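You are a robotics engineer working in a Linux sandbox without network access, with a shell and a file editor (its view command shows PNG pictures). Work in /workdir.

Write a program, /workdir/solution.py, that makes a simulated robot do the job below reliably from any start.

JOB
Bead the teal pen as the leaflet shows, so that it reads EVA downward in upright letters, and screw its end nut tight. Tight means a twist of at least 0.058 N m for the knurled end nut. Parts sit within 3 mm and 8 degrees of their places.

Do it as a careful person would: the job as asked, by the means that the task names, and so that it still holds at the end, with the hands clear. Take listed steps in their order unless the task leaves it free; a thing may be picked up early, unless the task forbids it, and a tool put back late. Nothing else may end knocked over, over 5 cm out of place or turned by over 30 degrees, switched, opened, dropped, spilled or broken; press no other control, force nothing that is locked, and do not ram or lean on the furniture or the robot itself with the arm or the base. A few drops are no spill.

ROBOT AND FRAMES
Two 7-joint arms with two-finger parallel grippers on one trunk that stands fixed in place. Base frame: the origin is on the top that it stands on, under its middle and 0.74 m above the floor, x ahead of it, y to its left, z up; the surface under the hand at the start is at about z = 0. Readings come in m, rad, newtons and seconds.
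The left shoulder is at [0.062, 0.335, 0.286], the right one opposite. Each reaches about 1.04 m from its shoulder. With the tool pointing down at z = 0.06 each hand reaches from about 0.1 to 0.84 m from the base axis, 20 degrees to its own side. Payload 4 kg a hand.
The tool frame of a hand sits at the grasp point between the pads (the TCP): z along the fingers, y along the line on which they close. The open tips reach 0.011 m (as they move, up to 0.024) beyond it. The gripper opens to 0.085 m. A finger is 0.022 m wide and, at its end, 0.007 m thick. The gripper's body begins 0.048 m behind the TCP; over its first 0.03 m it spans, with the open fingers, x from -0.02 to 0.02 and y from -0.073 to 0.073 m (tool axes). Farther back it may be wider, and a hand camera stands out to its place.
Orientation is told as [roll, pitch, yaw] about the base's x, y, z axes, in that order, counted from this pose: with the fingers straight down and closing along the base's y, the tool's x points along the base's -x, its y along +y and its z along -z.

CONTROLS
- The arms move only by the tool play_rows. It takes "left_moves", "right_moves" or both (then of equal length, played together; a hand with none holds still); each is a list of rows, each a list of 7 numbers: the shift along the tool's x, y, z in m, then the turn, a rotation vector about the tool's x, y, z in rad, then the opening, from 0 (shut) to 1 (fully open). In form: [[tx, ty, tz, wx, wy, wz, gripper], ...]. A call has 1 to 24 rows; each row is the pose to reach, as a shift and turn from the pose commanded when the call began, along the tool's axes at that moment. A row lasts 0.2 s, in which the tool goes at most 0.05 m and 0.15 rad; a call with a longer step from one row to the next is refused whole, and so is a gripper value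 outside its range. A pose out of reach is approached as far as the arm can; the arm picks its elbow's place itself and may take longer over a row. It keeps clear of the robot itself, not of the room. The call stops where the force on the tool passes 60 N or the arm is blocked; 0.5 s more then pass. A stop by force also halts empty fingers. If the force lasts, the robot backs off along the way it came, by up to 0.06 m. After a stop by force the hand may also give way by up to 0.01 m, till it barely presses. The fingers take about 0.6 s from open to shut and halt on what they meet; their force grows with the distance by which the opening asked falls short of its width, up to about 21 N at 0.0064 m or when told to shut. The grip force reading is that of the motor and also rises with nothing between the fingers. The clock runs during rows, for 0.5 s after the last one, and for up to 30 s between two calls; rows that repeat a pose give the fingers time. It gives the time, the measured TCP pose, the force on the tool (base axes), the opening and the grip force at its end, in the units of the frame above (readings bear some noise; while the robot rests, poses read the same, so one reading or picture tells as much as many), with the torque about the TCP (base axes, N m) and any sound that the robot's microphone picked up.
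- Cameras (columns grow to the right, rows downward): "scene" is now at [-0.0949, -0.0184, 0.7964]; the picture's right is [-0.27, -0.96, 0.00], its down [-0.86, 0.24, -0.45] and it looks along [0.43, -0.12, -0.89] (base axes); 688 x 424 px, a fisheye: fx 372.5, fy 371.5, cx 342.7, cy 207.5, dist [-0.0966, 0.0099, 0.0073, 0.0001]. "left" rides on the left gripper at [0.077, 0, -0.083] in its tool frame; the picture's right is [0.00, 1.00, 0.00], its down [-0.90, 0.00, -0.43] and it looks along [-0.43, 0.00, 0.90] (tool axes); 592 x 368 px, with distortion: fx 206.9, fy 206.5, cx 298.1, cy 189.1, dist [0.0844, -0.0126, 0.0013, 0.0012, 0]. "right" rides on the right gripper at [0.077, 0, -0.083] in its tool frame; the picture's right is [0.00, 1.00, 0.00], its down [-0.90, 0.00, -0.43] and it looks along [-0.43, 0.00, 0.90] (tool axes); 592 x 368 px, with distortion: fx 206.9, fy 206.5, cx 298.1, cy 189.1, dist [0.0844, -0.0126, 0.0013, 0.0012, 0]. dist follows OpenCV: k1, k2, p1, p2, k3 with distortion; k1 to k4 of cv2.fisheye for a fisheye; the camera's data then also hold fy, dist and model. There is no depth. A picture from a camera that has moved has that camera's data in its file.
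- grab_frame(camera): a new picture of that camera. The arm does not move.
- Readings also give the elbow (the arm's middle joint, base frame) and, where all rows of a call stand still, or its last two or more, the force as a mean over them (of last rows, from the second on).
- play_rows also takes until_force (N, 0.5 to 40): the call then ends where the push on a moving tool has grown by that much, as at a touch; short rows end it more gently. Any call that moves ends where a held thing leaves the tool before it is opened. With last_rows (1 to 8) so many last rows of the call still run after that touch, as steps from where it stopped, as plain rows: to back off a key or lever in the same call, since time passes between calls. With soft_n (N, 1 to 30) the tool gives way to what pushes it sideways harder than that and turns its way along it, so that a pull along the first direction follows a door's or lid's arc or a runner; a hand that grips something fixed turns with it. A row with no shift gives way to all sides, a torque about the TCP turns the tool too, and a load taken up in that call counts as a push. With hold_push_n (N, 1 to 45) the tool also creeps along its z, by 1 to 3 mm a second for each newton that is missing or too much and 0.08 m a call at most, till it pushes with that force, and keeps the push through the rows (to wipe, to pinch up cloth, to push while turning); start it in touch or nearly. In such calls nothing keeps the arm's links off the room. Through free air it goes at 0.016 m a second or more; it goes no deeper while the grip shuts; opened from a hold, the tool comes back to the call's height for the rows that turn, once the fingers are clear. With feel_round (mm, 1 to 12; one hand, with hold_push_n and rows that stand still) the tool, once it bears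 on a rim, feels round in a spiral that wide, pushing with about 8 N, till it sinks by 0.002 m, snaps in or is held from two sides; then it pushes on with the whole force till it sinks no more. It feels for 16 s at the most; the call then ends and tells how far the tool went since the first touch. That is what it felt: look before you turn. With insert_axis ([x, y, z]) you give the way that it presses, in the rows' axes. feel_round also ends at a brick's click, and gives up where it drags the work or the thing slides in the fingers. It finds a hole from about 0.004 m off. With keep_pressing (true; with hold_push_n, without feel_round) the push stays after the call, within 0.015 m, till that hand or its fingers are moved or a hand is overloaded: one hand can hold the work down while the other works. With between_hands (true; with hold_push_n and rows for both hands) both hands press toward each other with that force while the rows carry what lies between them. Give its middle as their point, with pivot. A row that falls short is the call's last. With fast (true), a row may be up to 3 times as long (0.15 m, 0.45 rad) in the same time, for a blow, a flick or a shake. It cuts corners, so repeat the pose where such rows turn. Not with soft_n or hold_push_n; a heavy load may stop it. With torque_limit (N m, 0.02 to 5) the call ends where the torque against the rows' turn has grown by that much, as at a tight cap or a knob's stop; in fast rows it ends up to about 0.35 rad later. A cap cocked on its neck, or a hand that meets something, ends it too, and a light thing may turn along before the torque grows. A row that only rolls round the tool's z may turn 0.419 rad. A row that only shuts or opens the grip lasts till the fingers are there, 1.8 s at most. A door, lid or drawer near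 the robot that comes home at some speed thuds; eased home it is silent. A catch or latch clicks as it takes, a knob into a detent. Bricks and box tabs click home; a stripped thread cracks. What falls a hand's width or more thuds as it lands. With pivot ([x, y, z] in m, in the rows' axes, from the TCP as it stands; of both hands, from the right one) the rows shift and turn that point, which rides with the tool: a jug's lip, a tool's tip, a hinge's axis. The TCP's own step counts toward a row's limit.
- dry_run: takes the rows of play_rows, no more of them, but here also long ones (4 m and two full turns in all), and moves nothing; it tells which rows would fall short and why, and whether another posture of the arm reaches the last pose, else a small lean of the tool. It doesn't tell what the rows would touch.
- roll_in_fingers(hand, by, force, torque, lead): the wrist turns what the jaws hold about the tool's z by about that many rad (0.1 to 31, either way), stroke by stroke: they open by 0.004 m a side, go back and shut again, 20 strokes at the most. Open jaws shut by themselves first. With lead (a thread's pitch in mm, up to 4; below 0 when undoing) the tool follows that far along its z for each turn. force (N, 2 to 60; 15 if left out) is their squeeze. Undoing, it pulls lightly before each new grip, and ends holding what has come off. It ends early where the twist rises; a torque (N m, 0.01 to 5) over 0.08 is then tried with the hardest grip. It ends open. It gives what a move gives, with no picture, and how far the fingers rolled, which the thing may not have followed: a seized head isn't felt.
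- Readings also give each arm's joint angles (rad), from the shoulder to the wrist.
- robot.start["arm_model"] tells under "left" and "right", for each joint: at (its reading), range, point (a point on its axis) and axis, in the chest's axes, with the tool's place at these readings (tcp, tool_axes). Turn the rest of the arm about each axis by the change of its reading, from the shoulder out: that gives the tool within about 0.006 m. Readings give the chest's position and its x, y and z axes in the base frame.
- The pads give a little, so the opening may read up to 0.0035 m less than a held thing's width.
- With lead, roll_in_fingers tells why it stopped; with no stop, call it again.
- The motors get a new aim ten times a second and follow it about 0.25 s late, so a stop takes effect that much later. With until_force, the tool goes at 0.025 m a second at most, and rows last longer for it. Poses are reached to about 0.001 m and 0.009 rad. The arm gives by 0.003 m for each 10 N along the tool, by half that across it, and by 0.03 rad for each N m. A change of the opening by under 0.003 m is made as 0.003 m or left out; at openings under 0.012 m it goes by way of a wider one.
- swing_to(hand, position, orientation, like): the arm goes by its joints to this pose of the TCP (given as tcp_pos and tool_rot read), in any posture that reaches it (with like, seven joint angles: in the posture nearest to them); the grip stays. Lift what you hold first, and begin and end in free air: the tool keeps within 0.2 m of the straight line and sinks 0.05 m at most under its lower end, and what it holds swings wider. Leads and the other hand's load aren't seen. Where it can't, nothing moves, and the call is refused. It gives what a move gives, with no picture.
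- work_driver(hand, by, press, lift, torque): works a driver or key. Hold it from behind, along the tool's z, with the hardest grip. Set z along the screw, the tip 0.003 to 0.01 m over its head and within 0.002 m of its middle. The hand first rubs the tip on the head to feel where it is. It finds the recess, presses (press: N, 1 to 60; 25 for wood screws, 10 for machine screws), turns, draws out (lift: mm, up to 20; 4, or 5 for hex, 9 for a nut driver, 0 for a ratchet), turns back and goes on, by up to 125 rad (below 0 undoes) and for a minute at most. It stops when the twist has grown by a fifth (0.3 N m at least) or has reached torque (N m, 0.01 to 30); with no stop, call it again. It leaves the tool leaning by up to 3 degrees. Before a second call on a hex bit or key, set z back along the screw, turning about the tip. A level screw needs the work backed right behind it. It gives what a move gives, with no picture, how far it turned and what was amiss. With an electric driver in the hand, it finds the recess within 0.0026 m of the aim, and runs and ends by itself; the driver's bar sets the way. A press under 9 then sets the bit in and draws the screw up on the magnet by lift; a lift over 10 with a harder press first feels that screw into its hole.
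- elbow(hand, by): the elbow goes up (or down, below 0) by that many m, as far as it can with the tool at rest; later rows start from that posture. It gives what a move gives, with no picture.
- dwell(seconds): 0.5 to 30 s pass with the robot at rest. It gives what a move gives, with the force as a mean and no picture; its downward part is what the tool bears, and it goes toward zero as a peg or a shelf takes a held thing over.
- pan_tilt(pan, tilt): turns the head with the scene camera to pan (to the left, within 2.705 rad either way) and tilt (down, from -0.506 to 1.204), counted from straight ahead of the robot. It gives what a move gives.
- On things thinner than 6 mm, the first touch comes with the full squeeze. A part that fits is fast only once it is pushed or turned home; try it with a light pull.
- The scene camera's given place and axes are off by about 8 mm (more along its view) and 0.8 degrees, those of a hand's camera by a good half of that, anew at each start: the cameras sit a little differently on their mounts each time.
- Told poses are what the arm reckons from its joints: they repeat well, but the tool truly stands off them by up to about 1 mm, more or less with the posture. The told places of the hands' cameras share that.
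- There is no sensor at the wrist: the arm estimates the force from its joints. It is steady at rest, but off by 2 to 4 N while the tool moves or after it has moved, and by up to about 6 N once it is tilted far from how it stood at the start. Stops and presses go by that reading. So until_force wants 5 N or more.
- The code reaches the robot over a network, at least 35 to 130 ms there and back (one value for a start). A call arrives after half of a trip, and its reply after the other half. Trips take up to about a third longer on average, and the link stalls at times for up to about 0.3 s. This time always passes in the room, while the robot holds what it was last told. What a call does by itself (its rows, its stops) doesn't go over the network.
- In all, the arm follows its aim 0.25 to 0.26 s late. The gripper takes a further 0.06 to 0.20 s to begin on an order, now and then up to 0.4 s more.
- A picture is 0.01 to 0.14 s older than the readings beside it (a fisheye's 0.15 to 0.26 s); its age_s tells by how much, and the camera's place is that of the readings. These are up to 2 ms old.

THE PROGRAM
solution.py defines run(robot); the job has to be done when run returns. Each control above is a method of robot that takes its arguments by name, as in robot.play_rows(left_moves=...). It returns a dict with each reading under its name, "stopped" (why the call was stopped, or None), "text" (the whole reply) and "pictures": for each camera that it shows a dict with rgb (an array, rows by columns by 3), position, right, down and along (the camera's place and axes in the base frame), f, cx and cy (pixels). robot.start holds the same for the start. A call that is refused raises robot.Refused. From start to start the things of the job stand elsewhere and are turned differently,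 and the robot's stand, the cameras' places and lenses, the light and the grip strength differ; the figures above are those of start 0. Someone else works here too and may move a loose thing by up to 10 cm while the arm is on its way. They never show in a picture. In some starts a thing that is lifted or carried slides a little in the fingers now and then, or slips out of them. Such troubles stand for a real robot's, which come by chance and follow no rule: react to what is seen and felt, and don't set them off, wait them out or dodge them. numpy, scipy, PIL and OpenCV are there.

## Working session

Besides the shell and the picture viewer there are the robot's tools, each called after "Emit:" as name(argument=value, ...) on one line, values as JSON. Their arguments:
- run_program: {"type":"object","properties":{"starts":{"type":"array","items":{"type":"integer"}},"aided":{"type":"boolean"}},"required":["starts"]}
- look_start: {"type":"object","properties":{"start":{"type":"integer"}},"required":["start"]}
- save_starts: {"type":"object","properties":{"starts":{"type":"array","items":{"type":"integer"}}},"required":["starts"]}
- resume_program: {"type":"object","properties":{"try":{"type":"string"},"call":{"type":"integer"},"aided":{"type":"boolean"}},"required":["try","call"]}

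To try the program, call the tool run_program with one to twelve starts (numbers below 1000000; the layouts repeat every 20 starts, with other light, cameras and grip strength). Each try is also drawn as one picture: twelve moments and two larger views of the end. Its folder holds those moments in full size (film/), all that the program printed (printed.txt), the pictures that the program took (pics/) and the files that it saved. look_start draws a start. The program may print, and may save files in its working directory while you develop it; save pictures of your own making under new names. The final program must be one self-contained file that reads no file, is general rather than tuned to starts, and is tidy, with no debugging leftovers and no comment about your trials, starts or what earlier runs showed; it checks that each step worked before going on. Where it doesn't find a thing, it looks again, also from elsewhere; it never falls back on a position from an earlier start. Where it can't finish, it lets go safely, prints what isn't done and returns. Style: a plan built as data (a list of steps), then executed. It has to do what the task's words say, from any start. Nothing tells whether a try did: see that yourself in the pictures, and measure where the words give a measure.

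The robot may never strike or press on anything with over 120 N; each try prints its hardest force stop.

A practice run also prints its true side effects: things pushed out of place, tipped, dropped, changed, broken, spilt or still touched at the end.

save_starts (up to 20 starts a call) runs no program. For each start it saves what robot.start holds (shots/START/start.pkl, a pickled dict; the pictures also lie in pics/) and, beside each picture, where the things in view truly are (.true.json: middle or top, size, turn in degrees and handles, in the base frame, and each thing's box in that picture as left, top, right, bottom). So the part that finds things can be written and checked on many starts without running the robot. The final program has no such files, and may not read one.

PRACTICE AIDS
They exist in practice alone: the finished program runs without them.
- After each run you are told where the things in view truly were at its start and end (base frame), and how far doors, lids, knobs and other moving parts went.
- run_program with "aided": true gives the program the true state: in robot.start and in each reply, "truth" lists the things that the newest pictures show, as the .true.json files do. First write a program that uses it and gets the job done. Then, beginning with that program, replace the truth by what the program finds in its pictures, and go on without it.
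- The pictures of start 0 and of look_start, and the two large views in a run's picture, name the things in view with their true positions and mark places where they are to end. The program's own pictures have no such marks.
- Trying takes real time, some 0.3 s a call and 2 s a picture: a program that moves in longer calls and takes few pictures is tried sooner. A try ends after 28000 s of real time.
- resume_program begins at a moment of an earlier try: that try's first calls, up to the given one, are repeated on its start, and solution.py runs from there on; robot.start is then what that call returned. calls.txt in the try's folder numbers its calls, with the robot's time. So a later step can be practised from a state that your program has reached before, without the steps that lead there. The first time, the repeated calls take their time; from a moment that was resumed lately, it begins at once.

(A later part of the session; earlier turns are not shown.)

```bash
cd /workdir && cat src/a_head.py src/b_vision.py
```

```text
"""Bead the teal pen (A, V, E, focal bead) and screw its end nut tight.

The right hand looks, picks and threads; the left hand keeps the pen from
spinning while the nut is screwed on. Lengths are in metres, in the base frame.
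"""
from collections import namedtuple
from itertools import product

import cv2
import numpy as np
from scipy.ndimage import distance_transform_edt
from scipy.optimize import least_squares, linear_sum_assignment, minimize
from scipy.spatial import ConvexHull
from scipy.spatial.transform import Rotation

# The kit.
FELT_Z = 0.012
FELT_HALF = np.array([0.146, 0.336])
BLOCK_HALF = np.array([0.025, 0.030, 0.021])
BLOCK_TOP = FELT_Z + 2 * BLOCK_HALF[2]
COLLAR_TOP, COLLAR_RADIUS = 0.100, 0.0065
ROD_TOP, ROD_RADIUS = 0.172, 0.0015
HOLE_RADIUS = 0.002

UP = np.array([0.0, 0.0, 1.0])
QUARTER = np.pi / 2


# ------------------------------------------------------------------ geometry

def turn(vector):
    return Rotation.from_rotvec(vector).as_matrix()


def turn_vector(matrix):
    return Rotation.from_matrix(matrix).as_rotvec()


def about_z(angle):
    c, s = np.cos(angle), np.sin(angle)
    return np.array([[c, -s, 0], [s, c, 0], [0, 0, 1]])


def leaning(heading, lean):
    """Axes whose z leans by this angle toward this heading."""
    return about_z(heading) @ turn([0, lean, 0])


def heading_of(vector):
    return float(np.arctan2(vector[1], vector[0]))


def settled(axis):
    """The axes in which a part comes to rest when it is let go with this axis for its up."""
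    return leaning(heading_of(axis), QUARTER * round(np.arccos(np.clip(axis[2], -1, 1)) / QUARTER))


def yaw_of(axes):
    return float(np.arctan2(-axes[0, 1], axes[1, 1]))


def lean_of(axes):
    return float(np.arccos(np.clip(axes[2, 2], -1, 1)))


def unit(vector):
    return np.asarray(vector, float) / np.linalg.norm(vector)


def wrap(angle, period=2 * np.pi):
    return (angle + period / 2) % period - period / 2


def at_height(point, z):
    return np.array([point[0], point[1], z])


def apart(a, b):
    """Distance of two points as seen from above."""
    return float(np.hypot(a[0] - b[0], a[1] - b[1]))


def floor_under(centre):
    """Height of what a loose part rests on: the felt, or the block if it fell there."""
    return BLOCK_TOP if centre[2] > BLOCK_TOP else FELT_Z


def ring(radius, z, count=24):
    a = np.arange(count) * 2 * np.pi / count
    return np.column_stack([radius * np.cos(a), radius * np.sin(a), np.full(count, z)])


def box_corners(low, high):
    return np.array(np.meshgrid(*zip(low, high))).reshape(3, -1).T


def lathe(profile_mm):
    return np.vstack([ring(radius, z) for radius, z in profile_mm]) / 1000


def rounded_cube(half, corner):
    ball = np.vstack([ring(np.cos(a), np.sin(a), 16) for a in np.radians([-90, -45, 0, 45, 90])])
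    return np.vstack([c + corner * ball[(ball * c > -1e-9).all(1)]
                      for c in box_corners([corner - half] * 3, [half - corner] * 3)])


# Convex hull, half height, width between the pads, symmetry about the axis, weight of the hole in a fit.
Shape = namedtuple('Shape', 'name points half width period holed')
CUBE = Shape('cube', rounded_cube(0.008, 0.0016), 0.008, 0.016, QUARTER, 0.2)
BEAD = Shape('bead', lathe([(np.sqrt(10.25 ** 2 - z * z), z) for z in np.linspace(-9, 9, 13)]), 0.009, 0.020, 0, 0.2)
NUT = Shape('nut', lathe([(6.8, -7.5), (6.8, 3.2), (6.2, 4.9), (4.7, 6.3), (2.5, 7.2), (0.1, 7.5)]), 0.0075, 0.0137, 0, 0)
BLOCK = Shape('block', box_corners(-BLOCK_HALF, BLOCK_HALF), BLOCK_HALF[2], 0.05, np.pi, 0)

# Redness, yellowness and brightness against the felt, as logarithms of ratios.
Part = namedtuple('Part', 'shape colour letter', defaults=[None])
PARTS = {
    'yellow A cube': Part(CUBE, np.array([0.11, 0.51, 0.50]), 'A'),
    'pink V cube': Part(CUBE, np.array([0.28, -0.08, 0.54]), 'V'),
    'white E cube': Part(CUBE, np.array([0.01, 0.03, 0.70]), 'E'),
    'green spare cube': Part(CUBE, np.array([-0.26, 0.19, 0.39])),
    'blue spare cube': Part(CUBE, np.array([-0.23, -0.18, 0.43])),
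    'purple bead': Part(BEAD, np.array([0.35, -0.51, 0.03])),
    'end nut': Part(NUT, np.array([0.16, 0.47, 0.02])),
}

# The letters as strokes (x0, y0, x1, y1), in mm from the middle of a face.
LETTERS = {
    'A': [(-3.3, -4.2, 0, 4.0), (0, 4.0, 3.3, -4.2), (-2.2, -1.6, 2.2, -1.6)],
    'V': [(-3.1, 4.0, 0, -4.2), (0, -4.2, 3.1, 4.0)],
    'E': [(-1.9, -3.8, -1.9, 3.6), (-1.9, 3.6, 2.2, 3.6), (-1.9, 0, 2.0, 0), (-1.9, -3.8, 2.2, -3.8)],
}


class Setback(Exception):
    """A step did not work out; it can be tried again."""


# -------------------------------------------------------------------- camera

CAMERA_PLACE = np.array([0.0766, 0, -0.0825])
CAMERA_AXES = Rotation.from_matrix([[0, -0.9026, -0.4305], [1, 0, 0], [0, -0.4305, 0.9026]]).as_matrix()


class View:
    """A picture from a hand camera, with the pose of that hand."""

    def __init__(self, picture, opening, mount):
        self.rgb = picture['rgb'].astype(np.float32)
        self.opening = opening
        self.lens = np.array([[picture['f'], 0, picture['cx']], [0, picture['fy'], picture['cy']], [0, 0, 1]])
        self.dist = np.array(picture['dist'], float)
        axes = np.column_stack([picture[key] for key in ('right', 'down', 'along')])
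        self.told_axes = Rotation.from_matrix(axes).as_matrix()
        self.told_place = np.array(picture['position'], float)
        self.tool_axes = self.told_axes @ CAMERA_AXES.T
        self.tool_place = self.told_place - self.tool_axes @ CAMERA_PLACE
        self.set_mount(mount)

    def set_mount(self, mount):
        """The mount is the camera's shift and turn from its told pose."""
        self.place = self.told_place + self.told_axes @ mount[:3]
        self.axes = self.told_axes @ turn(mount[3:])

    def project(self, points):
        c = (points - self.place) @ self.axes
        depth = np.maximum(c[..., 2], 1e-4)
        x, y = c[..., 0] / depth, c[..., 1] / depth
        k1, k2, p1, p2, k3 = self.dist
        r2 = np.minimum(x * x + y * y, 4.0)
        gain = 1 + r2 * (k1 + r2 * (k2 + r2 * k3))
        u = x * gain + 2 * p1 * x * y + p2 * (r2 + 2 * x * x)
        v = y * gain + p1 * (r2 + 2 * y * y) + 2 * p2 * x * y
        return np.stack([u, v], -1) * np.diag(self.lens)[:2] + self.lens[:2, 2]

    def ray(self, pixel):
        x, y = cv2.undistortPointsIter(np.reshape(pixel, (1, 1, 2)).astype(float), self.lens, self.dist,
                                       None, None, (3, 30, 1e-9)).ravel()
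        return unit(self.axes @ [x, y, 1])

    def on_plane(self, pixel, point, normal=UP):
        ray = self.ray(pixel)
        return self.place + ray * ((point - self.place) @ normal) / (ray @ normal)

    def sample(self, points, image=None):
        """The picture's values at a grid of points; NaN outside of it."""
        uv = self.project(points).astype(np.float32)
        return cv2.remap(self.rgb if image is None else image, uv[..., 0], uv[..., 1], cv2.INTER_LINEAR,
                         borderValue=(np.nan,) * 3)

    def covered(self, solids):
        """Mask of the pixels that show any of these convex solids."""
        mask = np.zeros(self.rgb.shape[:2], np.uint8)
        for points in solids:
            uv = np.clip(self.project(points[(points - self.place) @ self.axes[:, 2] > 0.005]), -2000, 2000)
            if len(uv) > 2:
                cv2.fillConvexPoly(mask, cv2.convexHull(np.round(uv * 8).astype(np.int32)), 1, shift=3)
        return mask > 0


def triangulate(lines):
    """The point nearest to these lines, each given by two points."""
    across = [np.eye(3) - np.outer(unit(b - a), unit(b - a)) for a, b in lines]
    return np.linalg.solve(sum(across), sum(m @ a for m, (a, _) in zip(across, lines)))


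def calibrate(sightings):
    """The mount under which sightings (landmark, view, pixel, height) from several poses agree."""
    marks = np.array([s[0] for s in sightings])
    views = {id(s[1]): s[1] for s in sightings}.values()
    spread = np.array([0.004] * 3 + [0.008] * 3)

    def misfit(x):
        for view in views:
            view.set_mount(x * spread)
        places = np.array([view.on_plane(pixel, z * UP)[:2] for _, view, pixel, z in sightings])
        for mark in set(marks):
            places[marks == mark] -= places[marks == mark].mean(0)
        return np.r_[places.ravel() / 0.0003, x / 2]

    best = least_squares(misfit, np.zeros(6), loss='soft_l1', diff_step=None)
    return best.x * spread, 0.0003 * np.median(np.abs(misfit(best.x)[:-6]))


# ----------------------------------------------------------- fitting outlines

def outline(uv, count):
    """Evenly spaced points on the convex hull of these pixels, and their outward normals."""
    hull = cv2.convexHull(uv.astype(np.float32))[:, 0].astype(float)
    hull = np.vstack([hull, hull[:1]])
    along = np.r_[0, np.cumsum(np.hypot(*np.diff(hull, axis=0).T))]
    steps = along[np.argmin(hull[:, 1] + 1e-3 * hull[:, 0])] + np.arange(count) * along[-1] / count

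    def at(t):
        return np.column_stack([np.interp(t % along[-1], along, hull[:, i]) for i in (0, 1)])

    edge = at(steps + 0.5) - at(steps - 0.5)
    return at(steps), np.column_stack([edge[:, 1], -edge[:, 0]]) / np.hypot(*edge.T)[:, None]


class Edges:
    """Gradients of brightness and colour round a pixel, relative to the local brightness."""
    ZOOM = 3

    def __init__(self, view, pixel, reach, brightness=0.5):
        reach = int(min(reach, 150))
        self.corner = np.round(pixel) - reach
        patch = cv2.getRectSubPix(view.rgb, (2 * reach + 1,) * 2, tuple(np.round(pixel)))
        patch = cv2.resize(patch, None, fx=self.ZOOM, fy=self.ZOOM, interpolation=cv2.INTER_CUBIC)
        patch = cv2.GaussianBlur(patch, (0, 0), 0.5 * self.ZOOM)
        tint = np.median(patch.reshape(-1, 3), 0) + 1
        patch *= tint.mean() / tint
        grey = patch.mean(2, keepdims=True)
        values = np.dstack([brightness * grey, patch - grey])
        level = (cv2.GaussianBlur(grey, (0, 0), 3 * self.ZOOM)[..., None] + 15) * 0.02 / self.ZOOM
        self.gradients = [np.gradient(values, axis=axis) / level for axis in (1, 0)]

    def across(self, uv, normals):
        q = ((uv - self.corner + 0.5) * self.ZOOM - 0.5).astype(np.float32).reshape(-1, len(normals), 2)
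        du, dv = (cv2.remap(g, q[..., 0], q[..., 1], cv2.INTER_LINEAR) for g in self.gradients)
        return du * normals[:, :1] + dv * normals[:, 1:]

    def strength(self, uv, normals):
        return np.log1p(np.linalg.norm(self.across(uv, normals), axis=-1)).mean(1)


def outline_score(view, edges, shape, centre, axes, shifts=np.zeros((1, 2))):
    """How well the picture's edges follow the shape in this pose, for each shift in pixels."""
    uv, normals = outline(view.project(centre + shape.points @ axes.T), 48)
    score = edges.strength(uv + shifts[:, None], normals)
    if shape.holed:
        uv, normals = outline(view.project(centre + ring(HOLE_RADIUS, shape.half, 12) @ axes.T), 12)
        score += shape.holed * np.log1p(np.maximum(edges.across(uv + shifts[:, None], normals)[..., 0], 0)).mean(1)
    return score


def polish(cost, size):
    """Minimum of the cost near zero; its arguments count in about pixels."""
    simplex = np.vstack([np.zeros(size), 0.5 * np.eye(size)]) - 0.12
    best = minimize(cost, np.zeros(size), method='Nelder-Mead',
                    options=dict(initial_simplex=simplex, xatol=0.03, fatol=1e-3, maxfev=40 * size))
    return best.x, best.fun


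Fit = namedtuple('Fit', 'centre axes score')


def fit_shape(view, shape, centre, reach, poses, normal=UP, free_turn=True):
    """Slide the shape in the plane through `centre`, in each of the poses, onto the picture's edges."""
    pixel = view.project(centre)
    scale = np.linalg.norm(view.project(centre + 0.001 * view.axes[:, 0]) - pixel) / 0.001
    size = np.abs(view.project(centre + shape.points) - pixel).max()
    edges = Edges(view, pixel, 1.4 * size + reach * scale + 4)
    steps = np.linspace(-reach * scale, reach * scale, int(min(reach * scale / 0.35 + 2, 41)))
    shifts = np.stack(np.meshgrid(steps, steps), -1).reshape(-1, 2)
    scores = np.array([outline_score(view, edges, shape, centre, axes, shifts) for axes in poses])
    i, j = np.unravel_index(scores.argmax(), scores.shape)
    centre = view.on_plane(pixel + shifts[j], centre, normal)
    plane = np.linalg.svd(normal[None])[2][1:] / scale

    def pose(x):
        return centre + x[:2] @ plane, turn(normal * x[2:].sum() * 0.001 / shape.half) @ poses[i]

    x, cost = polish(lambda x: -outline_score(view, edges, shape, *pose(x))[0], 3 if free_turn else 2)
    return Fit(*pose(x), -cost)


def fit_upright(view, shape, place, reach, foot=None):
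    """Fit a shape that stands near this place, on what is under it or at the height `foot`."""
    centre = at_height(place, (foot or floor_under(place)) + shape.half)
    poses = [about_z(a) for a in np.arange(0, shape.period + 1e-6, 0.001 / shape.half)]
    return fit_shape(view, shape, centre, reach, poses, free_turn=shape.period > 0)
```

```bash
cd /workdir && python3 dev/exp.py /tmp/lay.py && cat src/c_hand.py src/d_find.py src/d_read.py
```

```text
# ----------------------------------------------------- the gripper as solids

TIP = 0.024
WRIST = 0.31
FULL_OPENING = 0.085


def hand_solids(opening):
    """Convex pieces of the gripper in its tool frame: pads and finger links, then body, plug and cameras."""
    gap = opening / 2
    tip = TIP - 0.013 * np.clip((opening - 0.03) / 0.055, 0, 1) ** 2

    def piece(*levels):
        return np.vstack([box_corners([-x, inner, z], [x, outer, z]) for z, x, inner, outer in levels])

    finger = [piece((tip, 0.011, gap, gap + 0.007), (tip - 0.006, 0.011, gap, gap + 0.013),
                    (tip - 0.038, 0.011, gap, gap + 0.013)),
              piece((tip - 0.036, 0.016, gap, gap + 0.014), (tip - 0.043, 0.018, gap, gap + 0.032),
                    (-0.066, 0.02, 0.005, max(0.067, gap + 0.031)), (-0.09, 0.02, 0.005, 0.062))]
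    body = [piece((-0.048, 0.02, -0.02, 0.02), (-0.078, 0.02, -0.03, 0.03)),
            np.vstack([ring(0.022, -0.065, 12), ring(0.04, -0.095, 12), ring(0.045, -0.36, 12)]),
            box_corners([-0.058, -0.018, -0.122], [-0.02, 0.018, -0.08]),
            box_corners([0.065, -0.016, -0.14], [0.102, 0.016, -0.078]),
            box_corners([0.02, -0.048, -0.18], [0.078, 0.048, -0.138]),
            box_corners([0.02, -0.016, -0.14], [0.07, 0.016, -0.09])]
    return finger + [solid * [1, -1, 1] for solid in finger] + body


# ------------------------------------------------------------ finding things

class Board:
    """The felt board, with the block that holds the pen in its middle."""

    def __init__(self, centre, yaw):
        self.stack_top = COLLAR_TOP
        self.place(centre, yaw)

    def place(self, centre, yaw):
        self.centre, self.yaw, self.axes = at_height(centre, 0), yaw, about_z(yaw)

    def to_base(self, local):
        return self.centre + np.asarray(local, float) @ self.axes.T

    def to_local(self, points):
        return (points - self.centre) @ self.axes

    def solids(self, margin):
        """The block, the pen with what is on it, and the rod."""
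        def column(radius, low, high):
            return self.to_base(np.vstack([ring(radius + margin, z, 12) for z in np.linspace(low, high + margin, 8)]))

        block = np.sign(BLOCK.points) * (BLOCK_HALF + margin) + (FELT_Z + BLOCK.half) * UP
        stack = COLLAR_RADIUS if self.stack_top <= COLLAR_TOP else 0.011
        return [self.to_base(block), column(COLLAR_RADIUS, FELT_Z, COLLAR_TOP),
                column(stack, COLLAR_TOP, self.stack_top), column(ROD_RADIUS, COLLAR_TOP, ROD_TOP)]


def find_block(view):
    """Fit the block where a patch of its size is redder than its surroundings; None if there is none."""
    x, y = np.meshgrid(np.arange(0.1, 0.56, 0.002), np.arange(-0.45, 0.45, 0.002), indexing='ij')
    rgb = view.sample(np.dstack([x, y, np.full_like(x, BLOCK_TOP)])) + 10
    red = np.log(rgb[..., 0] / rgb[..., 1])
    beside = cv2.blur(np.nan_to_num(red, nan=1), (15, 15))
    around = np.sort([np.roll(beside, step, axis) for axis in (0, 1) for step in (-30, 30)], 0)[2]
    contrast = cv2.blur(np.nan_to_num(red, nan=-1), (25, 21)) - around
    contrast[:30] = contrast[-30:] = 0
    best = np.unravel_index(contrast.argmax(), contrast.shape)
    fit = fit_upright(view, BLOCK, (x[best], y[best], 0), 0.025)
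    return fit if contrast[best] > 0.12 and fit.score > 1.45 else None


def hidden_pixels(view, board):
    """Pixels that show the robot's own fingers, the block or the pen."""
    fingers = [view.tool_place + solid * [1.15, 1, 1] @ view.tool_axes.T
               for solid in hand_solids(view.opening)[:5]]
    own = cv2.dilate(view.covered(fingers).astype(np.uint8), np.ones((7, 7), np.uint8)) > 0
    return own | view.covered(board.solids(0.002))


def colour_of(view, shape, fit, hidden):
    """Redness, yellowness and brightness of a fitted part against the felt round it, and their weight."""
    body = shape.points @ fit.axes.T
    inside = view.covered([fit.centre + 0.9 * body]) & ~(hidden & (fit.centre[2] < BLOCK_TOP))
    around = view.covered([fit.centre + 3 * body]) & ~view.covered([fit.centre + 1.5 * body]) & ~hidden
    if inside.sum() < 10 or around.sum() < 10:
        return np.zeros(3), 0.0
    felt = np.median(view.rgb[around], 0) + 8
    pixels = view.rgb[inside]
    ratio = np.log((pixels + 8) / felt)
    light = ratio.mean(1)
    weight = (np.clip((252 - pixels.max(1)) / 12, 0, 1) * (light > np.percentile(light, 20))) + 0.01
    tint = np.average(ratio[:, :2] - ratio[:, 1:], 0, weight)
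    return np.r_[tint, np.percentile(light, 70)], float(weight.mean())


def blobs(view, board, hidden):
    """Places on the felt where something stands out by colour or brightness, strongest first."""
    x, y = np.meshgrid(*(np.arange(-half, half, 0.001) for half in FELT_HALF + 0.01), indexing='ij')
    grid = board.to_base(np.dstack([x, y, np.full_like(x, FELT_Z + CUBE.half)]))
    behind = board.to_local(view.place + (grid - view.place) * (view.place[2] - FELT_Z - 0.002)
                            / (view.place[2] - grid[..., 2:]))
    rgb = view.sample(grid, np.where(hidden[..., None], np.nan, view.rgb).astype(np.float32))
    seen = np.isfinite(rgb).all(2) & (np.abs(behind[..., :2]) < FELT_HALF - 0.003).all(2)
    if seen.sum() < 1000:
        return []
    nearest = distance_transform_edt(~cv2.erode(seen.astype(np.uint8), np.ones((9, 9))).astype(bool),
                                     return_distances=False, return_indices=True)
    rgb = np.nan_to_num(rgb)
    felt = cv2.medianBlur(cv2.blur(rgb[tuple(nearest)], (3, 3)).astype(np.uint8), 51).astype(np.float32)
    ratio = np.log((cv2.GaussianBlur(rgb, (0, 0), 1) + 8) / (felt + 8))
    colour = np.hypot(ratio[..., 0] - ratio[..., 1], ratio[..., 1] - ratio[..., 2]) / 0.25
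    bright = ratio.mean(2) / np.clip(0.8 * np.log(263 / (felt.mean(2) + 8)), 0.1, 0.45)
    seen = cv2.erode(seen.astype(np.uint8), np.ones((3, 3))) > 0
    strength = cv2.GaussianBlur(np.minimum(np.maximum(colour, bright), 1.3) * seen, (0, 0), 4)
    peaks = (strength >= cv2.dilate(strength, np.ones((17, 17)))) & (strength > 0.4)
    return list(grid[peaks][np.argsort(-strength[peaks])][:12])


def colour_misfit(part, colour, weight):
    """Squared distance of a colour from the part's; glare (a low weight) may have paled it."""
    tint = part.colour[:2]
    share = np.clip(colour[:2] @ tint / (tint @ tint), 0.3 + 0.5 * weight, 1.2)
    return (min(np.sum((colour[:2] - share * tint) ** 2) / 0.05 ** 2, 25)
            + min((colour[2] - part.colour[2]) ** 2 / 0.17 ** 2, 6))


Sighting = namedtuple('Sighting', 'view place fits costs weight')


def sight(view, place, hidden):
    """Fit every kind of part at this place and rate how well each one matches."""
    fits = {shape.name: fit_upright(view, shape, place, 0.007) for shape in (CUBE, BEAD, NUT)}
    colours = {shape.name: colour_of(view, shape, fits[shape.name], hidden) for shape in (CUBE, BEAD, NUT)}
    kind = max(fits, key=lambda k: fits[k].score)
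    if fits[kind].score < 1.4 or not colours[kind][1]:
        return None
    costs = {name: colour_misfit(part, *colours[part.shape.name])
             + min((fits[kind].score - fits[part.shape.name].score) / 0.05, 6) for name, part in PARTS.items()}
    return Sighting(view, fits[kind].centre, fits, costs, colours[kind][1])


def identify(views, board, names, known):
    """Match the things that lie on the felt with these names.

    Gives the sightings of each name that was found, and the places of all that was seen.
    """
    groups = []
    for view in views:
        hidden = hidden_pixels(view, board)
        places = blobs(view, board, hidden | view.covered([board.to_base(BLOCK.points + BLOCK_TOP * UP)]))
        for seen in filter(None, (sight(view, place, hidden) for place in places)):
            group = next((g for g in groups if apart(g[0].place, seen.place) < 0.009), None)
            if group is None:
                groups.append([seen])
            elif group[-1].view is not view:
                group.append(seen)
    costs = np.full((len(names), len(groups) + len(names)), 12.0)
    for i, name in enumerate(names):
        for j, group in enumerate(groups):
            stayed = name in known and apart(known[name].centre, group[0].place) < 0.006
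            costs[i, j] = (np.average([s.costs[name] for s in group], weights=[s.weight for s in group])
                           - 0.5 * (len(group) - 1) - 5 * stayed)
    found = {names[i]: groups[j] for i, j in zip(*linear_sum_assignment(costs)) if j < len(groups)}
    return found, [group[0].place for group in groups]


def find_on_block(views, board, part):
    """The fit of a part that has fallen onto the block, if two of the views agree on it."""
    seen = []
    for view in views:
        hidden = hidden_pixels(view, board)
        for place in board.to_base(ring(0.022, BLOCK_TOP + part.shape.half, 14)):
            fit = fit_upright(view, part.shape, place, 0.007)
            if fit.score > 1.5 and colour_misfit(part, *colour_of(view, part.shape, fit, hidden)) < 14:
                seen.append((view, fit))
    agreed = [fit for view, fit in seen
              if any(other is not view and apart(fit.centre, same.centre) < 0.003 for other, same in seen)]
    log('on block', len(seen), [(round(f.score, 2), np.round(f.centre, 3).tolist()) for f in agreed][:4])  #D
    return max(agreed, key=lambda fit: fit.score, default=None)


def find_rod(views, board, guess, length):
    """The tip of the rod and the score of its fit, from the top `length` of it in several views."""
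    guess, foot = at_height(guess, ROD_TOP), board.centre + (FELT_Z + BLOCK.half) * UP
    steps = np.arange(-0.0044, 0.0045, 0.0002)
    tips = guess + np.stack(np.meshgrid(steps, steps, [0.0]), -1).reshape(-1, 3)
    shares = np.linspace(0.001, length, 12) / (ROD_TOP - foot[2])
    axes = tips[:, None] + shares[:, None] * (foot - tips)[:, None]
    scores = np.zeros(len(tips))
    for view in views:
        edges = Edges(view, view.project(guess - length / 2 * UP), 45, brightness=1.0)
        side = unit(np.cross(guess - view.place, UP))
        along = unit(view.project(guess - 0.001 * UP) - view.project(guess))
        normals = np.tile([along[1], -along[0]], (len(shares), 1))
        for sign in (1, -1):
            scores += edges.strength(view.project(axes + sign * ROD_RADIUS * side), normals) / (2 * len(views))
    return tips[scores.argmax()], scores.max()


# ------------------------------------------------- telling which way is up

LEANS = 0.45


def lies(axes):
    return lean_of(axes) > LEANS


def ink(strokes, u, v, width):
    """How dark these strokes (in mm) make the points u, v of a face."""
    points = np.stack([u, v], -1) * 1000
    gaps = []
    for start, end in np.reshape(strokes, (-1, 2, 2)):
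        along = np.clip((points - start) @ (end - start) / (np.sum((end - start) ** 2) + 1e-9), 0, 1)
        gaps.append(np.linalg.norm(points - start - along[..., None] * (end - start), axis=-1))
    return np.exp(-(np.min(gaps, 0) / width) ** 2)


def likeness(darkness, pattern, u, v):
    """Correlation of a face with a pattern, apart from smooth shading."""
    seen = np.isfinite(darkness)
    if seen.mean() < 0.7:
        return 0.0
    shading = np.column_stack([term[seen] for term in (u ** 0, u, v)])
    a, b = (x[seen] - shading @ np.linalg.lstsq(shading, x[seen], rcond=None)[0] for x in (darkness, pattern))
    return a @ b / (np.linalg.norm(a) * np.linalg.norm(b) + 1e-9)


def read_cube(view, fit, letter, hidden):
    """The fit, turned so that its z is the letter's up."""
    u, v = np.meshgrid(*[np.linspace(-0.005, 0.005, 21)] * 2)
    darkness = np.where(hidden, np.nan, -np.log(view.rgb.max(2) + 10)).astype(np.float32)
    heading = yaw_of(fit.axes)
    poses = [leaning(heading + k * QUARTER, lean) for k, lean in
             [(0, 0), (0, np.pi), (0, QUARTER), (1, QUARTER), (2, QUARTER), (3, QUARTER)]]
    scores = np.zeros(len(poses))
    for normal in np.vstack([poses[0].T, -poses[0].T]):
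        facing = normal @ unit(view.place - fit.centre)
        if facing < 0.3:
            continue
        for i, axes in enumerate(poses):
            holed = abs(axes[:, 2] @ normal) > 0.5
            up = axes[:, 1 if holed else 2]
            face = fit.centre + CUBE.half * normal + u[..., None] * np.cross(up, normal) + v[..., None] * up
            seen = view.sample(face, darkness)
            strokes, width = ((0, 0, 0, 0), 2.0) if holed else (LETTERS[letter], 1.1)
            scores[i] += facing * max(likeness(seen, ink(strokes, u + du, v + dv, width), u, v)
                                      for du, dv in product((-0.0005, 0, 0.0005), repeat=2))
    log('letter', scores)  #D
    return fit._replace(axes=poses[scores.argmax()])


def find_hole(view, centre, hidden):
    """The axes whose z runs through the bead's hole, and how much that hole stands out."""
    brightness = np.where(hidden, np.nan, np.log(view.rgb.max(2) + 10)).astype(np.float32)
    poses = np.array([leaning(heading, lean) for lean in np.radians(np.arange(0, 121, 4))
                      for heading in np.linspace(0, 2 * np.pi, int(90 * np.sin(lean)) + 1, endpoint=False)])
    poses = poses[poses[:, :, 2] @ unit(view.place - centre) > 0.3]
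    probes = np.vstack([ring(0.0007, BEAD.half, 4), ring(0.0033, BEAD.half, 10)])
    values = view.sample(centre + probes @ poses.transpose(0, 2, 1), brightness)
    contrast = np.nan_to_num(np.sort(values[:, 4:], 1)[:, 1:4].mean(1) - values[:, :4].mean(1))
    log('hole', contrast.max(), 'upright', contrast[poses[:, 2, 2] > 0.98].max(initial=0))  #D
    return poses[contrast.argmax()], contrast.max()


def read_bead(view, fit, before, hidden):
    """The upright fit if the hole shows on top, else that of the bead on its side."""
    axes, contrast = find_hole(view, fit.centre, hidden)
    if not lies(axes) and contrast > 0.25:
        return fit
    centre = view.on_plane(view.project(fit.centre), (floor_under(fit.centre) + BEAD.width / 2) * UP)
    axes, contrast = find_hole(view, centre, hidden)
    if contrast < 0.3 or not lies(axes):
        # No hole shows: an earlier reading holds if that agrees with it, else the hole runs across the view.
        sight_line = unit(view.place - centre)
        holds = lies(before.axes) and abs(before.axes[:, 2] @ sight_line) < 0.7
        axes = before.axes if holds else leaning(heading_of(sight_line) + QUARTER, QUARTER)
    return Fit(centre, axes, fit.score)


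def read_nut(view, fit, before):
    """The upright fit or that of the nut on its side. End on, it looks upright, so then an earlier reading holds."""
    sight_line = heading_of(view.place - fit.centre)
    poses = [leaning(heading, QUARTER) for heading in np.radians(np.arange(0, 360, 10))
             if abs(wrap(heading - sight_line, np.pi)) > 0.6
             or lies(before.axes) and abs(wrap(heading - yaw_of(before.axes))) < 0.3]
    lying = fit_shape(view, NUT, at_height(fit.centre, floor_under(fit.centre) + NUT.width / 2), 0.004, poses)
    log('nut', fit.score, lying.score)  #D
    return lying if lying.score + 0.11 * lies(before.axes) > fit.score else fit


def fit_resting(view, part, before, hidden):
    """Fit a loose part, any way up, near an earlier fit; the z of the new fit is the part's up."""
    hidden = hidden & (floor_under(before.centre) == FELT_Z)
    fit = fit_upright(view, part.shape, before.centre, 0.006)
    if part.shape is CUBE:
        return read_cube(view, fit, part.letter, hidden)
    return read_bead(view, fit, before, hidden) if part.shape is BEAD else read_nut(view, fit, before)


def turned_by(shape, before, after):
    """The small turn about the vertical between two fits of a part; None if they lie in different ways."""
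    lean = lean_of(after.axes)
    if abs(lean - lean_of(before.axes)) > LEANS:
        return None
    change = yaw_of(after.axes) - yaw_of(before.axes)
    if np.sin(lean) < 0.1:
        return wrap(change, QUARTER) if shape is CUBE else 0.0
    return wrap(change) if abs(wrap(change)) < LEANS else None
```

```bash
cd /workdir && cat src/e_arm.py src/f_grasp.py src/z_dev.py build.py
```

```text
# ---------------------------------------------------------------------- arms

FINGERS_DOWN = np.diag([-1.0, 1.0, -1.0])
CARRY_Z, CLOSE = 0.225, 0.035
UPPER_ARM, FOREARM = 0.421, 0.314
NEAREST, FOLDED, FARTHEST = 0.26, 0.32, 0.71


def hand_axes(yaw, tilt=0.0):
    """Tool axes; a positive tilt, about the closing line, raises the camera."""
    return about_z(yaw) @ turn([0, tilt, 0]) @ FINGERS_DOWN


def between(start, end, step, turn_step):
    """Evenly spaced poses (x, y, z, yaw, tilt) after the first one, up to the second."""
    change = np.subtract(end, start)
    count = np.ceil(max(np.linalg.norm(change[:3]) / step, np.linalg.norm(change[3:]) / turn_step, 1))
    return np.linspace(start, end, int(count) + 1)[1:]


class Arm:
    """One arm. Rows count from the commanded pose, so that is tracked as `aim` and `aim_axes`."""

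    def __init__(self, robot, side):
        self.robot, self.side = robot, side
        self.reply = robot.start
        self.opening = FULL_OPENING
        self.mount = np.zeros(6)
        self.shoulder = np.add(robot.start['chest position'], robot.start['arm_model'][side]['point'][1])
        self.yaw = 0.0
        self.follow(0.0, 1.0)

    def read(self, key):
        return np.array(self.reply[f'{self.side}_{key}'], float)

    @property
    def place(self):
        return self.read('tcp_pos')

    @property
    def axes(self):
        return Rotation.from_euler('xyz', self.read('tool_rot')).as_matrix() @ FINGERS_DOWN

    @property
    def width(self):
        return float(self.read('grip_width'))

    def follow(self, turned, share):
        """Draw the tracked aim toward the readings by this share; `turned` tells yaw's whole turns."""
        if share == 1:
            self.aim, self.aim_axes = self.place, self.axes
        else:
            self.aim = self.aim + share * (self.place - self.aim)
            self.aim_axes = self.aim_axes @ turn(share * turn_vector(self.aim_axes.T @ self.axes))
        x, y, z = self.aim_axes.T
        self.yaw += turned + wrap(np.arctan2(-y[0], y[1]) - self.yaw - turned)
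        self.tilt = np.arctan2(x[2], -z[2])

    def moves(self, rows):
        return {f'{self.side}_moves': [[*map(float, row), min(self.opening / FULL_OPENING, 1.0)] for row in rows]}

    def play(self, rows, turned=0.0, share=0.25, **guards):
        """Play rows of shift and turn at the present opening; gives why they were stopped, if so."""
        self.reply = self.robot.play_rows(**self.moves(rows), **guards)
        self.aim = self.aim + self.aim_axes @ rows[-1][:3]
        self.aim_axes = self.aim_axes @ turn(rows[-1][3:])
        stopped = self.reply['stopped'] and self.reply['stopped'].split(';')[0].split(': ')[-1]
        yielded = stopped or guards.keys() & {'hold_push_n', 'soft_n'}
        self.follow(turned / 2, 1 if yielded or np.linalg.norm(self.aim - self.place) > 0.004 else share)
        return stopped

    def rows(self, poses):
        return [np.r_[(pose[:3] - self.aim) @ self.aim_axes, turn_vector(self.aim_axes.T @ hand_axes(*pose[3:]))]
                for pose in poses]

    def travel(self, place, yaw=None, tilt=None, step=0.04, **options):
        """Go straight to a pose; gives why the arm was stopped on the way, if so."""
        yaw, tilt = self.yaw if yaw is None else yaw, self.tilt if tilt is None else tilt
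        for _ in range(4):
            poses = between([*self.aim, self.yaw, self.tilt], [*place, yaw, tilt], step, 0.135)
            part = np.array_split(poses, np.ceil(len(poses) / 22))[0]
            stopped = self.play(self.rows(part), part[-1][3] - self.yaw, **options)
            if stopped or len(part) == len(poses):
                break
        off = np.linalg.norm(turn_vector(self.axes.T @ hand_axes(yaw, tilt)))
        if not stopped and (np.linalg.norm(self.place - place) > 0.008 or off > 0.08):
            raise Setback(f'the {self.side} arm fell short of a pose')
        return stopped

    def move(self, *pose, **options):
        """Travel through free air."""
        stopped = self.travel(*pose, **options)
        if stopped:
            raise Setback(f'the {self.side} arm was stopped: {stopped}')

    def touch(self, place, step=0.004):
        """Go slowly toward a place; True if something was met on the way."""
        return bool(self.travel(place, step=step, share=0, until_force=7))

    def swing(self, place, yaw, tilt, posture):
        """Go to a pose by the joints, in the posture nearest to the given one."""
        orientation = Rotation.from_matrix(hand_axes(yaw, tilt) @ FINGERS_DOWN).as_euler('xyz')
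        self.reply = self.robot.swing_to(hand=self.side, position=list(map(float, place)),
                                         orientation=orientation.tolist(), like=posture)
        self.yaw = yaw
        self.follow(0.0, 1)
        if np.linalg.norm(self.place - place) > 0.01:
            raise Setback(f'the {self.side} arm did not get into its posture')

    def wrist(self, place, yaw, tilt):
        """From the shoulder to the wrist."""
        return place - WRIST * hand_axes(yaw, tilt)[:, 2] - self.shoulder

    def above(self, place, yaw, tilt, z=CARRY_Z):
        """The point at height z over a place, shifted to where the arm is neither folded nor too short."""
        wrist = self.wrist(at_height(place, z), yaw, tilt)
        out = np.hypot(*wrist[:2])
        shift = np.clip(out, FOLDED, np.sqrt(FARTHEST ** 2 - wrist[2] ** 2)) - out
        return at_height(place, z) + shift * unit(at_height(wrist, 0))

    def way_down(self, place, yaw, tilt):
        """The poses on the way to a place: over the pen with the fingers down, then leaning, close by and there."""
        leans = [0.0, tilt] if tilt else [0.0]
        return np.array([[*self.above(place, yaw, lean), yaw, lean] for lean in leans]
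                        + [[*point, yaw, tilt] for point in (place + CLOSE * UP, place)])

    def in_range(self, place, yaw, tilt):
        return all(NEAREST < np.linalg.norm(self.wrist(p, yaw, tilt)) < FARTHEST for p in (place, place + CLOSE * UP))

    def strain(self, place, yaw, tilt):
        """How far the wrist is from a comfortable bend, with the elbow up."""
        wrist = self.wrist(place, yaw, tilt)
        length, out = np.linalg.norm(wrist), unit(wrist)
        cos = (length ** 2 + FOREARM ** 2 - UPPER_ARM ** 2) / (2 * length * FOREARM)
        forearm = cos * out - np.sqrt(1 - cos ** 2) * unit(UP - out[2] * out)
        return max(abs(np.arccos(forearm @ hand_axes(yaw, tilt)[:, 2]) - 1.25) - 0.5, 0)

    def reaches(self, way):
        """Whether the robot finds this whole way within its reach."""
        corners = [[*self.aim, self.yaw, self.tilt], *way]
        rows = self.rows(np.vstack([between(a, b, 0.12, 0.6) for a, b in zip(corners, corners[1:])]))
        text = self.robot.dry_run(**self.moves(rows))['text']
        if not text.startswith('every'): log('dry', way[-1], text[22:150])  #D
        return text.startswith('every row is in reach')

    def rise(self, z=CARRY_Z, step=0.04):
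        """Go up to this height and point the fingers down."""
        start = self.aim
        if start[2] < z - 0.002:
            top = self.above(start, self.yaw, self.tilt, z)
            if apart(top, start) > 0.001:
                self.move(at_height(start, min(start[2] + CLOSE, z)), step=step)
            self.move(top, step=step)
        if abs(self.tilt) > 0.05:
            self.move(self.above(start, self.yaw, 0.0, self.aim[2]), self.yaw, 0.0, step=step)

    def grip(self, opening, **options):
        self.opening = opening
        return self.play([np.zeros(6)] * 4, share=0, **options)

    def look(self):
        picture = self.robot.grab_frame(camera=self.side)['pictures'][self.side]
        return View(picture, self.width, self.mount)


# ------------------------------------------------------------ choosing grasps

YAW_RANGE = (-4.85, 0.1)
TIP_CLEARANCE = 0.0025
LOW_TILT, HIGH_TILT, STANDING_YAW = np.radians([-32, 43, -50])

# `shift` sets the pads off along the tool's x; a `square` grasp is fit for threading;
# `pitch` is the tilt that is added before the part is put down again.
Grasp = namedtuple('Grasp', 'yaw tilt shift opening square pitch')

# `offset` and `axis` are the part's middle and its up in the tool frame.
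Held = namedtuple('Held', 'name offset axis grasp')
Option = namedtuple('Option', 'cost place grasp')


def grasp_place(centre, grasp):
    """The TCP that puts the pads round this point with their tips just clear of the floor."""
    axes = hand_axes(grasp.yaw, grasp.tilt)
    middle = centre + grasp.shift * axes[:, 0]
    tip_z = floor_under(centre) + TIP_CLEARANCE + 0.009 * abs(np.sin(grasp.tilt))
    return middle + ((middle[2] - tip_z) / np.cos(grasp.tilt) - TIP) * axes[:, 2]


class Room:
    """What the hand has to keep clear of: the pen, the other parts, the other arm's shoulder, trunk and leaflet."""

    def __init__(self, board, others, shoulder):
        self.board, self.others = board, others
        wall = np.vstack([np.linspace(a * BLOCK_HALF, b * BLOCK_HALF, 14) for a, b in
                          [((1, 1, 0), (1, -1, 0)), ((1, -1, 0), (-1, -1, 0)),
                           ((-1, -1, 0), (-1, 1, 0)), ((-1, 1, 0), (1, 1, 0))]])
        balls = [(*board.to_base(p + z * UP), 0) for p in wall for z in FELT_Z + BLOCK.half * np.array([0.4, 1.2, 2])]
        for z in np.arange(ROD_TOP, 0.05, -0.004):
            loaded = z < board.stack_top and board.stack_top > COLLAR_TOP
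            radius = 0.011 if loaded else COLLAR_RADIUS if z < COLLAR_TOP else ROD_RADIUS
            balls.append((*at_height(board.centre, z), radius + 0.003))
        balls += [(*at_height(place, FELT_Z + CUBE.half), 0.011) for place in others]
        balls += [(*shoulder + z * UP, 0.09) for z in np.arange(-0.2, 0.21, 0.05)]
        self.balls = np.array(balls)
        self.hands = {}

    def clearance(self, place, grasp):
        if grasp.opening not in self.hands:
            solids = hand_solids(grasp.opening)
            self.hands[grasp.opening] = np.vstack(solids), [ConvexHull(s).equations for s in solids]
        corners, pieces = self.hands[grasp.opening]
        axes = hand_axes(grasp.yaw, grasp.tilt)
        balls = (self.balls[:, :3] - place) @ axes
        gaps = [((balls @ faces[:, :3].T + faces[:, 3]).max(1) - self.balls[:, 3]).min() for faces in pieces]
        corners = place + corners @ axes.T
        x, _, z = self.board.to_local(corners).T
        leaflet = 0.9 * (FELT_HALF[0] + 0.012 + 0.48 * z - x).min()
        trunk = np.hypot(*corners[:, :2].T).min() - 0.11
        # The elbow swings out beyond a leaning wrist, and nothing is known of the room beside the board.
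        side = self.board.to_local(place - WRIST * axes[:, 2])[1] + FELT_HALF[1] + 0.01 - 0.16 * abs(np.sin(grasp.tilt))
        return min(*gaps, leaflet, trunk, side)


def awkwardness(arm, room, place, grasp, margin=0.008):
    """The cost of a pose for its want of room and its strain on the arm; infinite if it cannot be taken."""
    if not (YAW_RANGE[0] < grasp.yaw < YAW_RANGE[1] and arm.in_range(place, grasp.yaw, grasp.tilt)):
        return np.inf
    gap = room.clearance(place, grasp)
    return 23 * max(1 - gap / margin, 0) ** 2 + 5 * arm.strain(place, grasp.yaw, grasp.tilt) if gap > 0.0015 else np.inf


def standing_grasps(shape, axes):
    """Grasps after which a pitch of the hand turns a fallen part so far that it settles upright, or half way."""
    heading, lean = yaw_of(axes), lean_of(axes)
    if lean > 3 * QUARTER / 2:
        ends = [(heading + k * QUARTER, QUARTER) for k in range(4)]
    elif shape is BEAD:
        ends = [(heading, lean), (heading + np.pi, np.pi - lean)]
    else:
        ends = [(heading, lean)]
    return [Grasp(wrap(toward - np.pi - np.mean(YAW_RANGE)) + np.mean(YAW_RANGE), LOW_TILT, 0.0,
                  round(shape.width + 0.018, 3), False, min(pitch, HIGH_TILT - LOW_TILT))
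            for toward, pitch in ends if pitch < QUARTER + 0.15]


def rate_grasps(arm, room, shape, fit):
    """The ways to take a part, best first: square from above if there is room, else leaning or askew."""
    upright = not lies(fit.axes)
    period = QUARTER if shape is CUBE else np.pi if shape is NUT and not upright else 0
    rated = [] if upright else [(abs(grasp.yaw - STANDING_YAW) - 12, grasp) for grasp in standing_grasps(shape, fit.axes)]
    first = yaw_of(fit.axes) % np.radians(15) if period else 0.0
    for yaw in np.arange(first - 2 * np.pi, YAW_RANGE[1], np.radians(15)):
        askew = abs(wrap(yaw - yaw_of(fit.axes), period)) if period else 0.0
        width = shape.width + 0.005 * np.sin(2 * askew)
        for tilt, shift, slack in product((0, 0.2, -0.2, 0.4, -0.4, 0.6), (0, 0.005, -0.005), (0.018, 0.009)):
            square = upright and askew < 0.01 and not tilt and not shift
            cost = (slack < 0.01) + 0.4 * abs(yaw + 0.5) + 6 * (not square) + 4 * abs(tilt) + 160 * abs(shift) + 6 * askew
            rated.append((cost, Grasp(yaw, tilt, shift, round(width + slack, 3), square, 0.0)))
    places = [grasp_place(fit.centre, grasp) for _, grasp in rated]
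    return ranked((cost + awkwardness(arm, room, place, grasp), place, grasp)
                  for (cost, grasp), place in zip(rated, places))


def rate_releases(arm, room, held):
    """The ways to put a held part on a free spot, best first; a fallen one is laid ready to be stood up."""
    board, shape, tilt = room.board, PARTS[held.name].shape, held.grasp.tilt + held.grasp.pitch
    rated = []
    for x, y in product(np.arange(-0.06, 0.061, 0.03), np.arange(-0.24, 0.241, 0.03)):
        spot = board.to_base([x, y, 0])
        free = min([apart(spot, other) for other in room.others], default=1)
        if apart(spot, board.centre) < 0.11 or free < 0.035 or not 0.32 < apart(spot, arm.shoulder) < 0.58:
            continue
        for yaw in np.arange(YAW_RANGE[0] + 0.14, YAW_RANGE[1], np.radians(15)):
            grasp, axes = held.grasp._replace(yaw=yaw, tilt=tilt), hand_axes(yaw, tilt)
            axis = axes @ held.axis
            spot[2] = FELT_Z + shape.half * abs(axis[2]) + shape.width / 2 * np.hypot(*axis[:2])
            place = spot - axes @ held.offset
            place[2] = max(place[2], FELT_Z + 0.0015 + TIP * np.cos(tilt) + 0.011 * abs(np.sin(tilt)))
            cost = (awkwardness(arm, room, place, grasp, 0.016) + 3 * apart(place, arm.aim) + 60 * max(0.07 - free, 0)
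                    + 0.1 * abs(yaw - arm.yaw) + 2 * bool(grasp.pitch) * abs(yaw - STANDING_YAW))
            if axis[2] < 0.7 and not grasp.pitch:
                cost += min(awkwardness(arm, room, grasp_place(spot, then), then, 0.024) + 3 * abs(then.yaw - STANDING_YAW)
                            for then in standing_grasps(shape, settled(axis)))
            rated.append((cost, place, grasp))
    return ranked(rated)


def ranked(options):
    return sorted((Option(*option) for option in options if option[0] < np.inf), key=lambda option: option.cost)


# ---- development wrapper
import pickle, traceback, time
_LOG = open('log.txt', 'w'); _REC = []; _STATE = {'n': 0, 't': 0, 'pic': -1}
def _fmt(a):
    if isinstance(a, (float, np.floating)): return f'{a:.4g}'
    if isinstance(a, (np.ndarray, list)) and len(a) and isinstance(a[0], (float, np.floating)): return '[' + ' '.join(f'{x:.4g}' if abs(x) < 1 and abs(a[0]) < 1 and max(map(abs, a)) < 0.7 else f'{x:.2f}' for x in np.round(a, 4)) + ']'
    return str(a)
def log(*a):
    print(f"c{_STATE['n']} p{_STATE['pic']} t{_STATE['t']:.0f}", *map(_fmt, a), file=_LOG, flush=True)
class _Robot:
    def __init__(s, robot): s._r = robot; s.start = robot.start; s.Refused = robot.Refused
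    def __getattr__(s, k):
        f = getattr(s._r, k)
        def call(**kw):
            _STATE['n'] += 1
            if _STATE['n'] > 1500: raise RuntimeError('budget')
            r = f(**kw)
            _STATE['t'] = r.get('time', _STATE['t'])
            if k == 'grab_frame': _STATE['pic'] += 1
            _REC.append((k, kw, r))
            if k not in ('grab_frame', 'dry_run'):
                extra = [x for x in r['text'].split('\n') if not x.startswith(('left_', 'right_', 'chest', 'head', 'time', 'left joints', 'right joints', 'stopped: the push'))]
                extra = [x[:110] for x in extra if 'changed by as much' not in x]
                if extra: log('   !', extra)
            return r
        return call
_run = run
def print(*a, _p=print, **k):
    _p(*a, **k)
    if 'file' not in k: log('>>>', *a)
def run(robot):
    t0 = time.time()
    try: _run(_Robot(robot))
    except Exception: print(traceback.format_exc()[-600:])
    finally:
        log('real', time.time() - t0)
        pickle.dump((robot.start, _REC), open('rec.pkl', 'wb'))
import sys, glob, re
final = 'final' in sys.argv
text = ''.join(open(f).read() for f in sorted(glob.glob('src/*.py')) if not (final and 'z_dev' in f))
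if final: text = ''.join(l for l in text.splitlines(True) if not l.rstrip().endswith('#D'))
open('solution.py', 'w').write(text)
compile(text, 'solution.py', 'exec'); print(len(text.splitlines()), 'lines')
```

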